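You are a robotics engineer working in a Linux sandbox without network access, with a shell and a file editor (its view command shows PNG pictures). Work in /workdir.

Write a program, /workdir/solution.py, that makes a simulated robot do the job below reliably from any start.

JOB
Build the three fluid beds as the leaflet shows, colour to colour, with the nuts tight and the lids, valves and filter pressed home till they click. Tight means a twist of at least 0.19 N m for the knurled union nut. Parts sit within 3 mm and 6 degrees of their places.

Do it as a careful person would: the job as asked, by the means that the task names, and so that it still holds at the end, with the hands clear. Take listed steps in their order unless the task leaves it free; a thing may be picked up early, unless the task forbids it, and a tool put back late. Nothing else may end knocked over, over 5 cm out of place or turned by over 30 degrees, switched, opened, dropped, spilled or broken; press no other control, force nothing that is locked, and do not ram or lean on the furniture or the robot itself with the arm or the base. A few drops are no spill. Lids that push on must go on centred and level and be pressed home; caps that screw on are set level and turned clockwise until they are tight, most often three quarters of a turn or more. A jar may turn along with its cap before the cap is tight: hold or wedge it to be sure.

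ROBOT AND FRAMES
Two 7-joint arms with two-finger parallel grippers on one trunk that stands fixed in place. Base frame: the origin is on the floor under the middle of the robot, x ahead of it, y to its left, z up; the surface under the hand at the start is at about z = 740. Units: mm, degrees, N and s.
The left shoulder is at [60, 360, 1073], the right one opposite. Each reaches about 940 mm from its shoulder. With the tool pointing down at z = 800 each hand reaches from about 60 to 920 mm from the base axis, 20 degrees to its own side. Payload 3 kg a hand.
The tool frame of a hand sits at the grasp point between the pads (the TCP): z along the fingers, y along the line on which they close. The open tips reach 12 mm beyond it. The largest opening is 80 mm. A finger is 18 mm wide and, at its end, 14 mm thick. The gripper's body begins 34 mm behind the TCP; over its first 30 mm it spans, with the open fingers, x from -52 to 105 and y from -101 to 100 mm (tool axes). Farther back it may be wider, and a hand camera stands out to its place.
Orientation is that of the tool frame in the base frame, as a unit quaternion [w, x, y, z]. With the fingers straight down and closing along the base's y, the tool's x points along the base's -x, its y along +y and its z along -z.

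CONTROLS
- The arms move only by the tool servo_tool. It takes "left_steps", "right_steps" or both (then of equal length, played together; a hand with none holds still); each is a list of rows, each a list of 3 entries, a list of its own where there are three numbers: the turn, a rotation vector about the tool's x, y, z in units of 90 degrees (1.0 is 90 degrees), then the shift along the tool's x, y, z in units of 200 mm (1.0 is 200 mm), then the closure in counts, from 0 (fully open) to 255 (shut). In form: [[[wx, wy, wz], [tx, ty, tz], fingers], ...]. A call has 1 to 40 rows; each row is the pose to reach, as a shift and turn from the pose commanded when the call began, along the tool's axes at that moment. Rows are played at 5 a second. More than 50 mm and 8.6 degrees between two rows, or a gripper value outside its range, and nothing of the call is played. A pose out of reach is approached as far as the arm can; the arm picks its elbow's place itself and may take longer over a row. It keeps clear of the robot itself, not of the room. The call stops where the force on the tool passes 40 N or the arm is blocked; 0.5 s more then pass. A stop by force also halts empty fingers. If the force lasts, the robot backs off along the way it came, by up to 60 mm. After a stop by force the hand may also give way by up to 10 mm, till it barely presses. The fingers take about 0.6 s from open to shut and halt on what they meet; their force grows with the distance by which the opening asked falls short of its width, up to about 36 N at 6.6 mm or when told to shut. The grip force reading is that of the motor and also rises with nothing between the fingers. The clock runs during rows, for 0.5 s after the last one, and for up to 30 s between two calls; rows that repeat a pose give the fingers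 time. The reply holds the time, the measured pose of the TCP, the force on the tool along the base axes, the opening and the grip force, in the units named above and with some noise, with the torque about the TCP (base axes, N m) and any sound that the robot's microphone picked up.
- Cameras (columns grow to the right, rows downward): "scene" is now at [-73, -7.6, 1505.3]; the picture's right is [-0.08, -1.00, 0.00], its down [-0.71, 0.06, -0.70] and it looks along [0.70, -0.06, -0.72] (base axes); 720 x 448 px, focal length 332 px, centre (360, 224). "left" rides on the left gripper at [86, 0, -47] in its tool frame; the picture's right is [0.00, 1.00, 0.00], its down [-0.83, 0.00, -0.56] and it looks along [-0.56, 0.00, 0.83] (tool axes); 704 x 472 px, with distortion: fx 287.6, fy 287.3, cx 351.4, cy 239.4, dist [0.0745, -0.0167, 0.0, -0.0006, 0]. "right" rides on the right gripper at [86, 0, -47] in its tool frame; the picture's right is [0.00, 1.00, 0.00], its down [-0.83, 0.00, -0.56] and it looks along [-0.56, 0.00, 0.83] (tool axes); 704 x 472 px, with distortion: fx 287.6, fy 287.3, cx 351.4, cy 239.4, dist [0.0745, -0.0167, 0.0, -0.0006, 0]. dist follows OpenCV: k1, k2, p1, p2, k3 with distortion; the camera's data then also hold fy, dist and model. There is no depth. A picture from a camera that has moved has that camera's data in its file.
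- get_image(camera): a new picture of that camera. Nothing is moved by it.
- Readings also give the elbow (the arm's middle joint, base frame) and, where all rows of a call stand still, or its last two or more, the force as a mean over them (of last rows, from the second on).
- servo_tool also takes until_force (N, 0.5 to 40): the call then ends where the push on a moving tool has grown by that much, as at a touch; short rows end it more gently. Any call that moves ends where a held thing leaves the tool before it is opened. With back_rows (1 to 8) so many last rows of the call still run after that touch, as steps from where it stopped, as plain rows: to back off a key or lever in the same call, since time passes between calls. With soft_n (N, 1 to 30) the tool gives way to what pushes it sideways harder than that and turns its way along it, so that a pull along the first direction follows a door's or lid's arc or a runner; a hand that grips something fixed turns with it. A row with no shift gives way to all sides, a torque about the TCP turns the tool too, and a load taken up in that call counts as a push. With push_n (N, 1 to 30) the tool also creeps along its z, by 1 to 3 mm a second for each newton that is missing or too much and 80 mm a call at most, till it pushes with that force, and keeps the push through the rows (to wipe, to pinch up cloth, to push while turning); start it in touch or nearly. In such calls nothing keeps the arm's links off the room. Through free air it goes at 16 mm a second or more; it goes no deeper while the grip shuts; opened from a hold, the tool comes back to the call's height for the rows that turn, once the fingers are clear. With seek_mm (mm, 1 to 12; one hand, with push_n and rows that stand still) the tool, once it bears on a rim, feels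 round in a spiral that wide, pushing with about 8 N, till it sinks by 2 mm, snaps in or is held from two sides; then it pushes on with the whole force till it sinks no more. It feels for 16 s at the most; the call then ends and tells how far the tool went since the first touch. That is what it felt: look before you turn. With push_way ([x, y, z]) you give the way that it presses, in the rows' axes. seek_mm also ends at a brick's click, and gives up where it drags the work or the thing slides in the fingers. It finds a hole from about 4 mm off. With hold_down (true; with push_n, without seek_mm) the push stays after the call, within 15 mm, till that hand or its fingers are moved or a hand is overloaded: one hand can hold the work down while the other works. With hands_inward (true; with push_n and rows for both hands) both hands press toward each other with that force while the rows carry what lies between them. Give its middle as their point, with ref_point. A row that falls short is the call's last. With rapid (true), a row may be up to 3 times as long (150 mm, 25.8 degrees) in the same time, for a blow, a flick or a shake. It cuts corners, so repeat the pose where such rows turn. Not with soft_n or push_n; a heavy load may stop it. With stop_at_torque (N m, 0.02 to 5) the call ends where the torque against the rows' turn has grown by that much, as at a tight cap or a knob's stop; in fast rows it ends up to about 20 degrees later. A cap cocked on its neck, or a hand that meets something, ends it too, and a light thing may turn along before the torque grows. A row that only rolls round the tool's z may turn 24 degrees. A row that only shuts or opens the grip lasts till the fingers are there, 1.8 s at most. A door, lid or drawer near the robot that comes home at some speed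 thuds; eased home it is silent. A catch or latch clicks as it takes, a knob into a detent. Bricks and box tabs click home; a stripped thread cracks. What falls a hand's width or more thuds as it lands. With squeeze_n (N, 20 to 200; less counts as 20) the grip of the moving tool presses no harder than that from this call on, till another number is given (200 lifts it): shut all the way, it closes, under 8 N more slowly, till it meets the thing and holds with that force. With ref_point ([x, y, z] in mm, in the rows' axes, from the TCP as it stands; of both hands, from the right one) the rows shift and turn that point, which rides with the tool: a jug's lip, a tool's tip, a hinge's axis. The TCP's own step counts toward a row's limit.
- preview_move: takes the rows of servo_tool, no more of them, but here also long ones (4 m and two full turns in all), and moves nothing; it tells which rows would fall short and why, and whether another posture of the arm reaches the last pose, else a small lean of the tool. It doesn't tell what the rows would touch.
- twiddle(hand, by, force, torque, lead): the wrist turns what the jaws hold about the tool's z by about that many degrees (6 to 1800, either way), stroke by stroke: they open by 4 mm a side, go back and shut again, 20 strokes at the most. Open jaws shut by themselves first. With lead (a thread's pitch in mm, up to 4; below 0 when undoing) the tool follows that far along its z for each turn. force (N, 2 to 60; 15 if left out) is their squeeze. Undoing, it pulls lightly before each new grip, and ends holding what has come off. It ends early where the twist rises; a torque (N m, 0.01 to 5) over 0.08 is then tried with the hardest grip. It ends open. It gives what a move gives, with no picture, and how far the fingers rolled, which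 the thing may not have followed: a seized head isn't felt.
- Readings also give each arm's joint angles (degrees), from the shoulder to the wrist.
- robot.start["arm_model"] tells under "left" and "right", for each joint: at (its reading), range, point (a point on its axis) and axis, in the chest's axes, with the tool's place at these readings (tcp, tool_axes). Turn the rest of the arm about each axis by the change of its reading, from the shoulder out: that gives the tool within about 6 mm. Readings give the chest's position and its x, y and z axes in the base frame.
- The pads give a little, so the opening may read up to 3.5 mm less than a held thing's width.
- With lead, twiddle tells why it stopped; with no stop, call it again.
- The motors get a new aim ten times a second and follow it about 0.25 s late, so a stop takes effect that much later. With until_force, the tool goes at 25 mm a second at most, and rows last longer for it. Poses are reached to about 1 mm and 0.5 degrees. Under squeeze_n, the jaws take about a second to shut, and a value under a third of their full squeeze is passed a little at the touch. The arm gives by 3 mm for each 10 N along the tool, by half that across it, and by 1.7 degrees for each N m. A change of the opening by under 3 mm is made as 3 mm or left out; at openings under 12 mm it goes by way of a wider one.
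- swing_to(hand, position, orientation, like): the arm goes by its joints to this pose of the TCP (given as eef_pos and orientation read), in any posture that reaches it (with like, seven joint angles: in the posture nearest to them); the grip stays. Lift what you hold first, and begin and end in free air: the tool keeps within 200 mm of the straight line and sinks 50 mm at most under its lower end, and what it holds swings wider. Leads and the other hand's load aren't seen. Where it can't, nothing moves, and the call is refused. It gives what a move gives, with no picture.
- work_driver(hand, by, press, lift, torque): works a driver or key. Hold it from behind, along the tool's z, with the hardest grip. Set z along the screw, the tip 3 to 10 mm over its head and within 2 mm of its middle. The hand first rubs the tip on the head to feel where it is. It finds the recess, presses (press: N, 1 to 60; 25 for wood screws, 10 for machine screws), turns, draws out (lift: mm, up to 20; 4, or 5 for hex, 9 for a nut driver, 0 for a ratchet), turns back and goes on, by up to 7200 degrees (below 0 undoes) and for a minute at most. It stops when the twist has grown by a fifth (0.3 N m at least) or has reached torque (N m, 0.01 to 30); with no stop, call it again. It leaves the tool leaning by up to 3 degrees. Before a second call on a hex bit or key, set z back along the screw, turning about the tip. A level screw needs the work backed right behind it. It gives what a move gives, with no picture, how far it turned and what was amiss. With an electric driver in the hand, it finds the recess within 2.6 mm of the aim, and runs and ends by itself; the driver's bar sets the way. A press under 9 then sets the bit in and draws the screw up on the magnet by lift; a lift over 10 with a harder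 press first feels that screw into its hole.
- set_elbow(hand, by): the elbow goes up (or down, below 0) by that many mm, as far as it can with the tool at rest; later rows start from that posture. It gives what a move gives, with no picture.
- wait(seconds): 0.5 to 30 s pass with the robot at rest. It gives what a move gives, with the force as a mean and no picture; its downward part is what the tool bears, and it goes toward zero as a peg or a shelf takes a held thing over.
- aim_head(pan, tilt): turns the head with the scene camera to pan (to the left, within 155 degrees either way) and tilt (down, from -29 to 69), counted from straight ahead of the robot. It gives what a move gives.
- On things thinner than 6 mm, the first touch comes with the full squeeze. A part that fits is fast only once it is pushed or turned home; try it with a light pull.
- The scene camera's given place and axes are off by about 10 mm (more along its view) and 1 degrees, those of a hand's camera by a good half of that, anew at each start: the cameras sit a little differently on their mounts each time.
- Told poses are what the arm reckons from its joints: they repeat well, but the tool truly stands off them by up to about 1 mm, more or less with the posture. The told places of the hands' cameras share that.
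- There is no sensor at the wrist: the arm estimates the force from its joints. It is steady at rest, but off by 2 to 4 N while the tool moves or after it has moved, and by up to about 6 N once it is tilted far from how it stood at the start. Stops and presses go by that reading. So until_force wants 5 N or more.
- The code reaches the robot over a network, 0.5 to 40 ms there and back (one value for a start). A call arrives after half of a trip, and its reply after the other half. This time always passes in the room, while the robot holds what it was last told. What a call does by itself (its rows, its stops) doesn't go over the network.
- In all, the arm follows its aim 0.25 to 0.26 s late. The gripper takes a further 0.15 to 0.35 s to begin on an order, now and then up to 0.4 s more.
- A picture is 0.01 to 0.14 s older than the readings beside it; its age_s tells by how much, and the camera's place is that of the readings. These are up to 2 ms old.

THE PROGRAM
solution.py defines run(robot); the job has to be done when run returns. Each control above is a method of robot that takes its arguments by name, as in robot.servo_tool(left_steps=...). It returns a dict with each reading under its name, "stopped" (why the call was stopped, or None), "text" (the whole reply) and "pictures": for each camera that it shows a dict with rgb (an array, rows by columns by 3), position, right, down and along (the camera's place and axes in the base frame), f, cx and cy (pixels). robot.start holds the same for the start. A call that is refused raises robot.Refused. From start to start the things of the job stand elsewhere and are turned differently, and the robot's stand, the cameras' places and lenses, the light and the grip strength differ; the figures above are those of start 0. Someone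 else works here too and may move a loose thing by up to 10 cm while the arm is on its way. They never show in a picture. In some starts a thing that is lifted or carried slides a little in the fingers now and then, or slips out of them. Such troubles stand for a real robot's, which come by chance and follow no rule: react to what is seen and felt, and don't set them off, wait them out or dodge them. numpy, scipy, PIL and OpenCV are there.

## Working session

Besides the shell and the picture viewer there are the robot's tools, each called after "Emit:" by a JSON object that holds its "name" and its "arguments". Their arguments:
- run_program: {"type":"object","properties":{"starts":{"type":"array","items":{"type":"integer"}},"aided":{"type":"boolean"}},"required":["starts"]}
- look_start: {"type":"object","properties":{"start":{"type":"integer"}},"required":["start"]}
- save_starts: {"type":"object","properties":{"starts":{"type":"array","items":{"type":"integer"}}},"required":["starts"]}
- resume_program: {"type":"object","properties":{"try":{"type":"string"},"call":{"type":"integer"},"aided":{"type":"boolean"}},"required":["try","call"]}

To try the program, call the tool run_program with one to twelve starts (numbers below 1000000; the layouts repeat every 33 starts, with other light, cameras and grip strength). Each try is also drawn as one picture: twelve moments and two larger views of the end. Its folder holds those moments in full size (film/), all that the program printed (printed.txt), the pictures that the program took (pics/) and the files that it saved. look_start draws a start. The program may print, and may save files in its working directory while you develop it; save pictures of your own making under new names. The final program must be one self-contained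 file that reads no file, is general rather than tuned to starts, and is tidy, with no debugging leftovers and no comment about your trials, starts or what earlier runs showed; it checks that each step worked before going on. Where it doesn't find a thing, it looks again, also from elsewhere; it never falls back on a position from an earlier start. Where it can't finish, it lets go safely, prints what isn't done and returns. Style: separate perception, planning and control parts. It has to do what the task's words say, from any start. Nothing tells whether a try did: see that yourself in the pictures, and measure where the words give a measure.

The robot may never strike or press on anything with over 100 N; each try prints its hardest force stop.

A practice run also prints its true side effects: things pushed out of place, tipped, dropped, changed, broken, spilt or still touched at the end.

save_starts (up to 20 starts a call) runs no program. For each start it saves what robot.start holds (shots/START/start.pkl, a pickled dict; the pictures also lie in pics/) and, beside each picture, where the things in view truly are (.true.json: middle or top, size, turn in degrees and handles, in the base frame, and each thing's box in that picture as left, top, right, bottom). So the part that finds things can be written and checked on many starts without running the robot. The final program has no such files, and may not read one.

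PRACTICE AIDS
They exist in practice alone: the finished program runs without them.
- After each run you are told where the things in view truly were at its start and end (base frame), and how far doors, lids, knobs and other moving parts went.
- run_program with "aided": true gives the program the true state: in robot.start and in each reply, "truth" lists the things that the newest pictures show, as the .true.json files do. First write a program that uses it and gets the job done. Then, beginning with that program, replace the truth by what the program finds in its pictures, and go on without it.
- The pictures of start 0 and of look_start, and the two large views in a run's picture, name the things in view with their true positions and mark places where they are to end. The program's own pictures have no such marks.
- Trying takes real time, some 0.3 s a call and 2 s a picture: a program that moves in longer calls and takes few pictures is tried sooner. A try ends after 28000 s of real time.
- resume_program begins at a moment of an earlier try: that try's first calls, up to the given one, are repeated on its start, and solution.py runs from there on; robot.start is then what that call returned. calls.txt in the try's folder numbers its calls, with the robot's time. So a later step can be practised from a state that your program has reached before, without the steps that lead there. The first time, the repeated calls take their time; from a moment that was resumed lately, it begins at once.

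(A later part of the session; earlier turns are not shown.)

```bash
cd /workdir; wc -l dev/src/*.py; cat dev/src/i_job.py
```

```text
   146 dev/src/a_head.py
    52 dev/src/b2_colour.py
   121 dev/src/b_view.py
   133 dev/src/c_body.py
   180 dev/src/d_manifold.py
   453 dev/src/e_parts.py
   116 dev/src/f_reach.py
   471 dev/src/g_plan.py
   141 dev/src/h_arm.py
   448 dev/src/i_job.py
   114 dev/src/zz_debug.py
  2375 total
# ======================================================================================
# The job
# ======================================================================================

# Views of the manifold for a camera's calibration: yaw, lean, distance.
CALIBRATION_VIEWS = [(0, -20, 260), (35, -15, 200), (0, 15, 210), (-45, -15, 190), (-95, 0, 230), (-135, 0, 230)]
# Where each camera looks to cover its half of the table, in the manifold's frame.
SURVEY_SPOTS = {"left": [(-170, 60), (30, 60), (170, 60), (170, 310), (10, 310), (-170, 310)],
                "right": [(-170, -160), (30, -160), (170, -160), (170, -400), (10, -400), (-170, -400)]}
SNAP_KINDS, SNAP_FORCE = ("lid", "valve", "filter"), 32.0
# The opening at which the fingertips bear on a part's top.
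TAMP_OPENING = {"disc": 10, "ring": 10, "tube": 22, "nut": 45, "lid": 10, "valve": 0, "filter": 0}
# The torque reading is noisy, so a nut is tight when its mean is high over a few strokes, or fair over many.
TORQUE_LIMIT, TIGHT_MEANS = 0.5, {3: 0.46, 6: 0.34, 12: 0.25}
ATTEMPTS, TOUCHES = 10, 24


def is_tight(torques):
    return any(sum(torques[-count:]) > count * mean for count, mean in TIGHT_MEANS.items())


class Job:
    def __init__(self, robot):
        self.robot = robot
        self.arms = {side: Arm(robot, side) for side in ("left", "right")}
        self.arm = None
        self.held = None
        self.bench = self.planner = None
        self.tight = []

    # ---------------------------------------------------------------- getting about

    @staticmethod
    def draw_back(arm):
        """Takes a hand up and away from the work, and puts its elbow back in place."""
        high = at_height(arm.aim, max(arm.aim[2], CLEAR_HEIGHT))
        free = np.clip(high, [460, -380, 0], [600, 380, READY_HEIGHT])
        arm.follow([(high, arm.aim_rotation)], pace=25.0)
        arm.follow([(free, arm.aim_rotation)])
        arm.take_posture(free, TOOL_DOWN)

    def park(self, arm):
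        self.draw_back(arm)
        home = np.array([400.0, 390.0 * arm.reach.sign, PARKED_HEIGHT])
        arm.follow([(home, TOOL_DOWN)], pace=48.0)
        arm.take_posture(home, TOOL_DOWN)

    def use(self, side):
        if self.arm and self.arm.side != side:
            self.park(self.arm)
        self.arm = self.arms[side]
        if self.arm.position[2] > READY_HEIGHT + 100 or self.arm.reach.has_drifted(self.arm.joints):
            self.draw_back(self.arm)
        return self.arm

    def go(self, position, rotation):
        arm = self.arm
        try:
            arm.travel(self.planner.route(arm.side, arm.joints, arm.pose, (position, rotation), arm.width, self.held),
                       pace=40.0, rest=1)
        except Trouble as trouble:
            if "left the tool" not in str(trouble):
                self.planner.shun(arm.side, position, rotation)
                self.draw_back(arm)
            raise

    def look_down(self, side, target, distance=190.0, yaw=0.0, lean=-20.0):
        self.use(side)
        self.go(*self.planner.overlook(side, target, distance, yaw, lean))
        return self.arm.look()

    # ---------------------------------------------------------------- finding things

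    def survey(self):
        for arm in self.arms.values():
            self.park(arm)
        rough = self.find_manifold()
        frames, views = {}, []
        for side in ("right", "left"):
            frames[side], close_views = self.calibrate_hand(self.use(side), rough)
            views += close_views
            for x, y in SURVEY_SPOTS[side]:
                views.append(self.look_from_high(frames[side].to_base([x, y, -PLATE_HEIGHT]), 300, 0, -20))
< truncated lines 154-202 >
        """Takes these looks (place, yaw, lean) for as long as a part is missing."""
        bench, views = self.bench, []
        for place, yaw, lean in looks:
            if bench.missing():
                with suppress(Trouble):
                    self.use(side).jaws(80)
                    views.append(self.look_down(side, at_height(place, TABLE_Z), 260, yaw * self.arm.reach.sign, lean))
                    if len(views) > 1:
                        bench.search(views[-4:], side)
        if views:
            bench.search(views, side, propped=True)

    def find_in_seats(self, near):
        """Takes a missing part as fitted if it has fallen into a seat of its own near this place."""
        bench = self.bench
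        for seat in bench.open_seats():
            place = bench.frames[self.arm.side].to_base(seat.centre)
            if (seat.kind, seat.colour) in bench.missing() and flat_distance(place, near) < 70:
                with suppress(Trouble):
                    self.check(seat)

    # ---------------------------------------------------------------- picking and putting down

    def take(self, part, plan):
        """Picks a part up. `plan(sides)` gives the grasp, anew after each closer look."""
        grasp = plan(self.arms)
        arm = self.use(grasp.side)
        arm.jaws(80)
        views = [self.look_down(arm.side, part.centre, 190, tool_yaw(grasp.rotation), 5 if part.kind == "tube" else -20)]
        self.bench.clutter.carve(views)
        for closer in (True, False):
            self.bench.measure(part, views, arm.side)
            grasp = plan([arm.side], grasp.rotation)
            if grasp is None:
                raise Trouble(f"the {part} can't be taken as planned")
            if closer or not np.allclose(grasp.rotation, arm.rotation, atol=0.1):
                self.go(at_height(grasp.position, max(part.top + 32, grasp.position[2] + 45)), grasp.rotation)
            arm.jaws(grasp.opening)
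            if closer:
                views.append(arm.look())
        self.grip(part, grasp)

    def grip(self, part, grasp):
        arm = self.arm
        arm.settle(at_height(grasp.position, arm.position[2]), grasp.rotation, (0.7, 0.7, 2))
        if arm.lower(grasp.position[2], pace=5.0) > 2.5:
            arm.shift(30 * UP)
            self.planner.shun(arm.side, grasp.position, grasp.rotation)
            raise Trouble(f"the fingers met something beside the {part}")
        arm.relax()
        arm.settle(at_height(grasp.position, max(arm.position[2] - 0.5, grasp.position[2])), grasp.rotation, 0.5)
        self.bench.loose.remove(part)
        arm.shut(200 if part.kind in SNAP_KINDS else 24)
        if abs(arm.width - grasp.width + 1) > 4.5:
            arm.jaws(grasp.opening)
            arm.shift(30 * UP)
            raise Trouble(f"the fingers missed the {part}")
        self.held, arm.clicked = centred(part.held_by(*arm.pose)), False
        arm.shift(30 * UP, pace=12.0)

    def look_at_held(self):
        """Brings the held part's pose in the fingers up to date; gives the view."""
        self.arm.shift(0 * UP, rest=1)
        if not self.arm.holding:
            raise Trouble(f"the {self.held} is not in the fingers")
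        view = self.arm.look()
        self.held = find_held(view, self.held, self.arm.pose) or self.held
        return view

    def put_down(self, elevation):
        arm = self.arm
        spot, yaw = self.planner.resting_place(self.held, elevation, arm.side)
        position, rotation = resting_pose(self.held, spot, yaw, elevation)
        self.go(position + 22 * UP, rotation)
        arm.lower(position[2] + 0.3)
        arm.relax()
        self.bench.loose.append(self.held.carried(*arm.pose).resting_on(spot[2]))
        self.let_go(self.bench.loose[-1].top)

    def let_go(self, top):
        arm = self.arm
        arm.jaws(arm.width + 10)
        self.held = None
        arm.shift(max(top + 22 - arm.position[2], 15) * UP, pace=12.0)

    def set_aside(self, part, depth=0):
        """Moves a part to where it is easy to take, or else a part that is in its way."""
        if self.planner.moving_grasp(part, self.arms):
            self.take(part, partial(self.planner.moving_grasp, part))
            return self.put_down(resting_elevation(part))
        blocker = self.planner.blocker(part)
        if blocker is None or depth > 2:
            raise Trouble(f"no hand can get at the {part}")
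        return self.set_aside(blocker, depth + 1)

    def fetch(self, seat):
        """Gets a part for this seat into a hand, held so that it can be fitted."""
        for _ in range(6):
            parts = [part for part in self.bench.loose if (part.kind, part.colour) == (seat.kind, seat.colour)]
            part = max(parts, key=lambda part: part.centre[1])
            if self.planner.fitting_grasp(part, seat, self.arms):
                return self.take(part, partial(self.planner.fitting_grasp, part, seat))
            self.set_aside(part)
        raise Trouble(f"the {seat} can't be got hold of in the right way")

    # ---------------------------------------------------------------- fitting

    def line_up(self, seat):
        """Holds the part over its seat and measures both; gives the tool's last pose and how far in the part is then."""
        arm, bench = self.arm, self.bench
        frame, mouth = bench.frames[arm.side], at_height(seat.centre, HEIGHTS[seat.kind][1])
        yaw = self.planner.fitting_yaw(self.held, seat, arm.side)
        if yaw is not None:
            self.go(*holding_pose(self.held, frame.to_base(mouth) + 16 * UP, yaw))
            view = self.look_at_held()
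            frame = refit_frame(view, frame, bench.fitted, [self.held.carried(*arm.pose)], frame.to_base(seat.centre))
        if yaw is None or lean_for(self.held, 90)[1] > 2 or self.planner.fitting_yaw(self.held, seat, arm.side) is None:
            raise Trouble(f"the {seat} sits badly in the fingers")
        position, rotation = fitting_pose(self.held, seat, frame, yaw)
        return position, rotation, holding_pose(self.held, frame.to_base(mouth), yaw)[0][2] - position[2]

    def insert(self, seat):
        """Lowers the held part into its seat; where it meets the rim instead, it is lifted and tried close by."""
        arm = self.arm
        position, rotation, depth = self.line_up(seat)
        above, misses = position + (depth + 3) * UP, []
        entered = position[2] + (depth - 1.3 if seat.kind in STATIONS else min(depth / 2, 6))
        arm.clicked = False
        while arm.position[2] > position[2] + min(depth / 2, 6) and not arm.clicked:
            if len(misses) == TOUCHES:
                raise Trouble(f"the {seat} doesn't go into its seat")
            if misses:
                arm.shift((above[2] - arm.aim[2]) * UP, pace=8.0)
            arm.settle(above + likeliest_offset(misses, tool_yaw(rotation)), rotation)
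            arm.lower(position[2] - (0 if seat.kind in RELEASE_HEIGHT else 3), pace=4.0 if depth > 20 else 2.0)
            misses.append(arm.position - position)
            if seat.kind in SNAP_KINDS and arm.position[2] < entered:
                arm.press(SNAP_FORCE, position[2] - 4)
                entered = arm.position[2] - 1.3
        arm.relax()
        self.let_go(max(self.held.carried(*arm.pose).top, above[2] - 15))

    def fit(self, seat):
        if seat in self.bench.open_seats():
            self.fetch(seat)
            self.insert(seat)
            self.check(seat)

    def inspect(self, body):
        """Looks at a fitted part, if need be from several sides; gives it as seen and how far too high it stands."""
        bench, side = self.bench, self.arm.side
        frame, others = bench.frames[side], [other for other in bench.fitted if other is not body]
        for yaw in (-25, 25, 0):
            view = self.look_down(side, frame.to_base(body.centre), 150, yaw * self.arm.reach.sign,
                                  0 if body.kind in ("disc", "ring") else 18)
            manifold = Manifold(refit_frame(view, frame, bench.fitted, [], frame.to_base(body.centre)), others)
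            seen = find_seated(view, body, manifold)
            if seen:
                return seen, manifold.frame.from_base(seen.centre)[2] - body.centre[2]
        bench.fitted.remove(body)
        raise Trouble(f"the {body} is not in its seat")

    def check(self, seat):
        """Counts a seat as filled if its part sits right and, if it is a push fit, has been pressed home."""
        body = replace(seat, centre=seat.centre + NUT_TRAVEL * UP * (seat.kind == "nut"))
        self.bench.fitted.append(body)
        home = self.bench.frames[self.arm.side].origin[2] + body.top
        for _ in range(3):
            seen, rise = self.inspect(body)
            if abs(rise) < 2.8 and seen.tilt < 6 and (self.arm.clicked or body.kind not in SNAP_KINDS):
                return
            rise = self.tamp(seen, home)
            if abs(rise) < 2:
                return
            if rise < 0:
                break
        else:
            self.bench.loose.append(seen)
        self.bench.fitted.remove(body)
        raise Trouble(f"the {body} doesn't go home")

    def tamp(self, part, home):
        """Presses on a part with the fingertips; tells how far above the height `home` they then feel its top."""
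        arm, opening = self.arm, TAMP_OPENING[part.kind]
        position, rotation = self.planner.tamping_pose(part, opening, arm.side)
        arm.jaws(opening)
        self.go(position + 10 * UP, rotation)
        arm.settle(position + 5 * UP, rotation)
        arm.clicked, end = False, position[2] + home - part.top
        arm.lower(end - 4, pace=1.5)
        arm.press(SNAP_FORCE if part.kind in SNAP_KINDS else 7, end - 3)
        felt = arm.position[2] - end
        arm.shift(35 * UP, pace=12.0)
        arm.jaws(60)
        return felt

    def tighten(self, nut):
        for _ in range(6):
            plan = self.planner.nut_strokes(nut, self.bench.loose)
            if plan.first - plan.last > 8:
                break
            self.set_aside(self.planner.nut_blocker(nut))
        self.use(plan.side)
        torques, most = [], 60 + 400 * NUT_TRAVEL / NUT_PITCH / (plan.first - plan.last)
        while not is_tight(torques) and len(torques) < most:
            self.work_nut(nut, plan, torques)
        nut.centre = at_height(nut.centre, HEIGHTS["nut"][0])
        rise = self.inspect(nut)[1]
        if rise > 1.5 or not is_tight(torques):
            nut.centre = nut.centre + max(rise, 0) * UP
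            raise Trouble("a nut is not yet down and tight")
        self.tight.append(nut)

    def work_nut(self, nut, plan, torques):
        """One spell of strokes, which ends before the nearly straight wrist has wound itself up."""
        arm, yaw = self.arm, plan.middle
        position, rotation = plan.pose(yaw)
        arm.jaws(68)
        if np.linalg.norm(position + 110 * UP - arm.position) > 10:
            self.go(position + 110 * UP, tool_rotation(yaw, 25))
        arm.take_posture(position + 110 * UP, rotation)
        arm.travel([(position + 60 * UP, rotation)], pace=25.0)
        try:
            if arm.lower(position[2], pace=5.0) > 3:
                raise Trouble("the hand met something beside a nut")
            drift, roll = np.zeros(3), arm.joints[4]
            for _ in range(40):
                slack = nut.centre[2] - HEIGHTS["nut"][0]
                stroke = plan.next(0 if TORQUE_LIMIT in torques[-3:] else 360 * slack / NUT_PITCH)
                first, last = stroke.first, stroke.last
                arm.jaws(66, then=stroke.arc(yaw, first, drift))
                error = stroke.pose(first)[0] - arm.position
                if np.linalg.norm(error) > 2:
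                    arm.shift(0.7 * error)
                drift += error if np.linalg.norm(error) > 2 else 0.3 * error
                arm.shut(stroke.squeeze)
                arc = stroke.arc(first, last, drift, sink=0.5 + NUT_PITCH * (first - last) / 360)
                torques.append(arm.twist(arc, plan.axis_point, TORQUE_LIMIT))
                yaw = first + wrap(tool_yaw(arm.rotation) - first)
                nut.centre = nut.centre - min(NUT_PITCH * (first - yaw) / 360, slack) * UP
                if is_tight(torques) or abs(arm.joints[4] - roll) > 28:
                    break
        finally:
            arm.jaws(68, then=plan.arc(yaw, plan.middle))
            arm.follow([(position + 110 * UP, rotation)], pace=20.0)
        arm.take_posture(position + 110 * UP, rotation)

    def make_room(self):
        for _ in self.bench.seats:
            part = self.planner.hemmed_in()
            if part:
                self.set_aside(part)

    # ---------------------------------------------------------------- the whole

    def empty_hand(self):
        if self.held:
            self.arm.follow([(self.arm.aim, self.arm.aim_rotation)], rest=4)
        if self.held and self.arm.holding:
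            self.put_down(resting_elevation(self.held.carried(*self.arm.pose)))
        self.held = None

    def persist(self, step, *arguments):
        """Does a step; after a mishap it empties the hand, finds what was lost and tries again."""
        for remaining in range(ATTEMPTS - 1, -1, -1):
            try:
                place = self.arm.position
                self.use(self.arm.side)
                self.empty_hand()
                self.find_missing(place)
                return step(*arguments)
            except Trouble as trouble:
                if not remaining:
                    raise
                print(f"Trying again: {trouble}.")

    def build(self):
        self.survey()
        for kind in HEIGHTS:
            self.build_step(kind)

    def build_step(self, kind):
        if kind == "tube":
            self.persist(self.make_room)
        for seat in self.bench.open_seats():
            if seat.kind == kind:
                self.persist(self.fit, seat)
        for nut in self.slack_nuts():
            self.persist(self.tighten, nut)

    def slack_nuts(self):
        return [body for body in self.bench.fitted if body.kind == "nut" and body not in self.tight]

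    def left_to_do(self):
        if self.bench is None:
            return "everything"
        counts = Counter([f"fit {seat}" for seat in self.bench.open_seats()] + ["tighten nut"] * len(self.slack_nuts()))
        return ", ".join(f"{step} ({count})" for step, count in counts.items())

    def withdraw(self):
        """Puts down whatever is held and takes the hand away."""
        if self.arm:
            with suppress(Trouble):
                self.empty_hand()
            with suppress(Trouble):
                self.park(self.arm)


def run(robot):
    job = Job(robot)
    try:
        job.build()
        print("The three fluid beds are built.")
    except Trouble as trouble:
        print(f"Stopped: {trouble}. Not done: {job.left_to_do()}.")
    job.withdraw()
```

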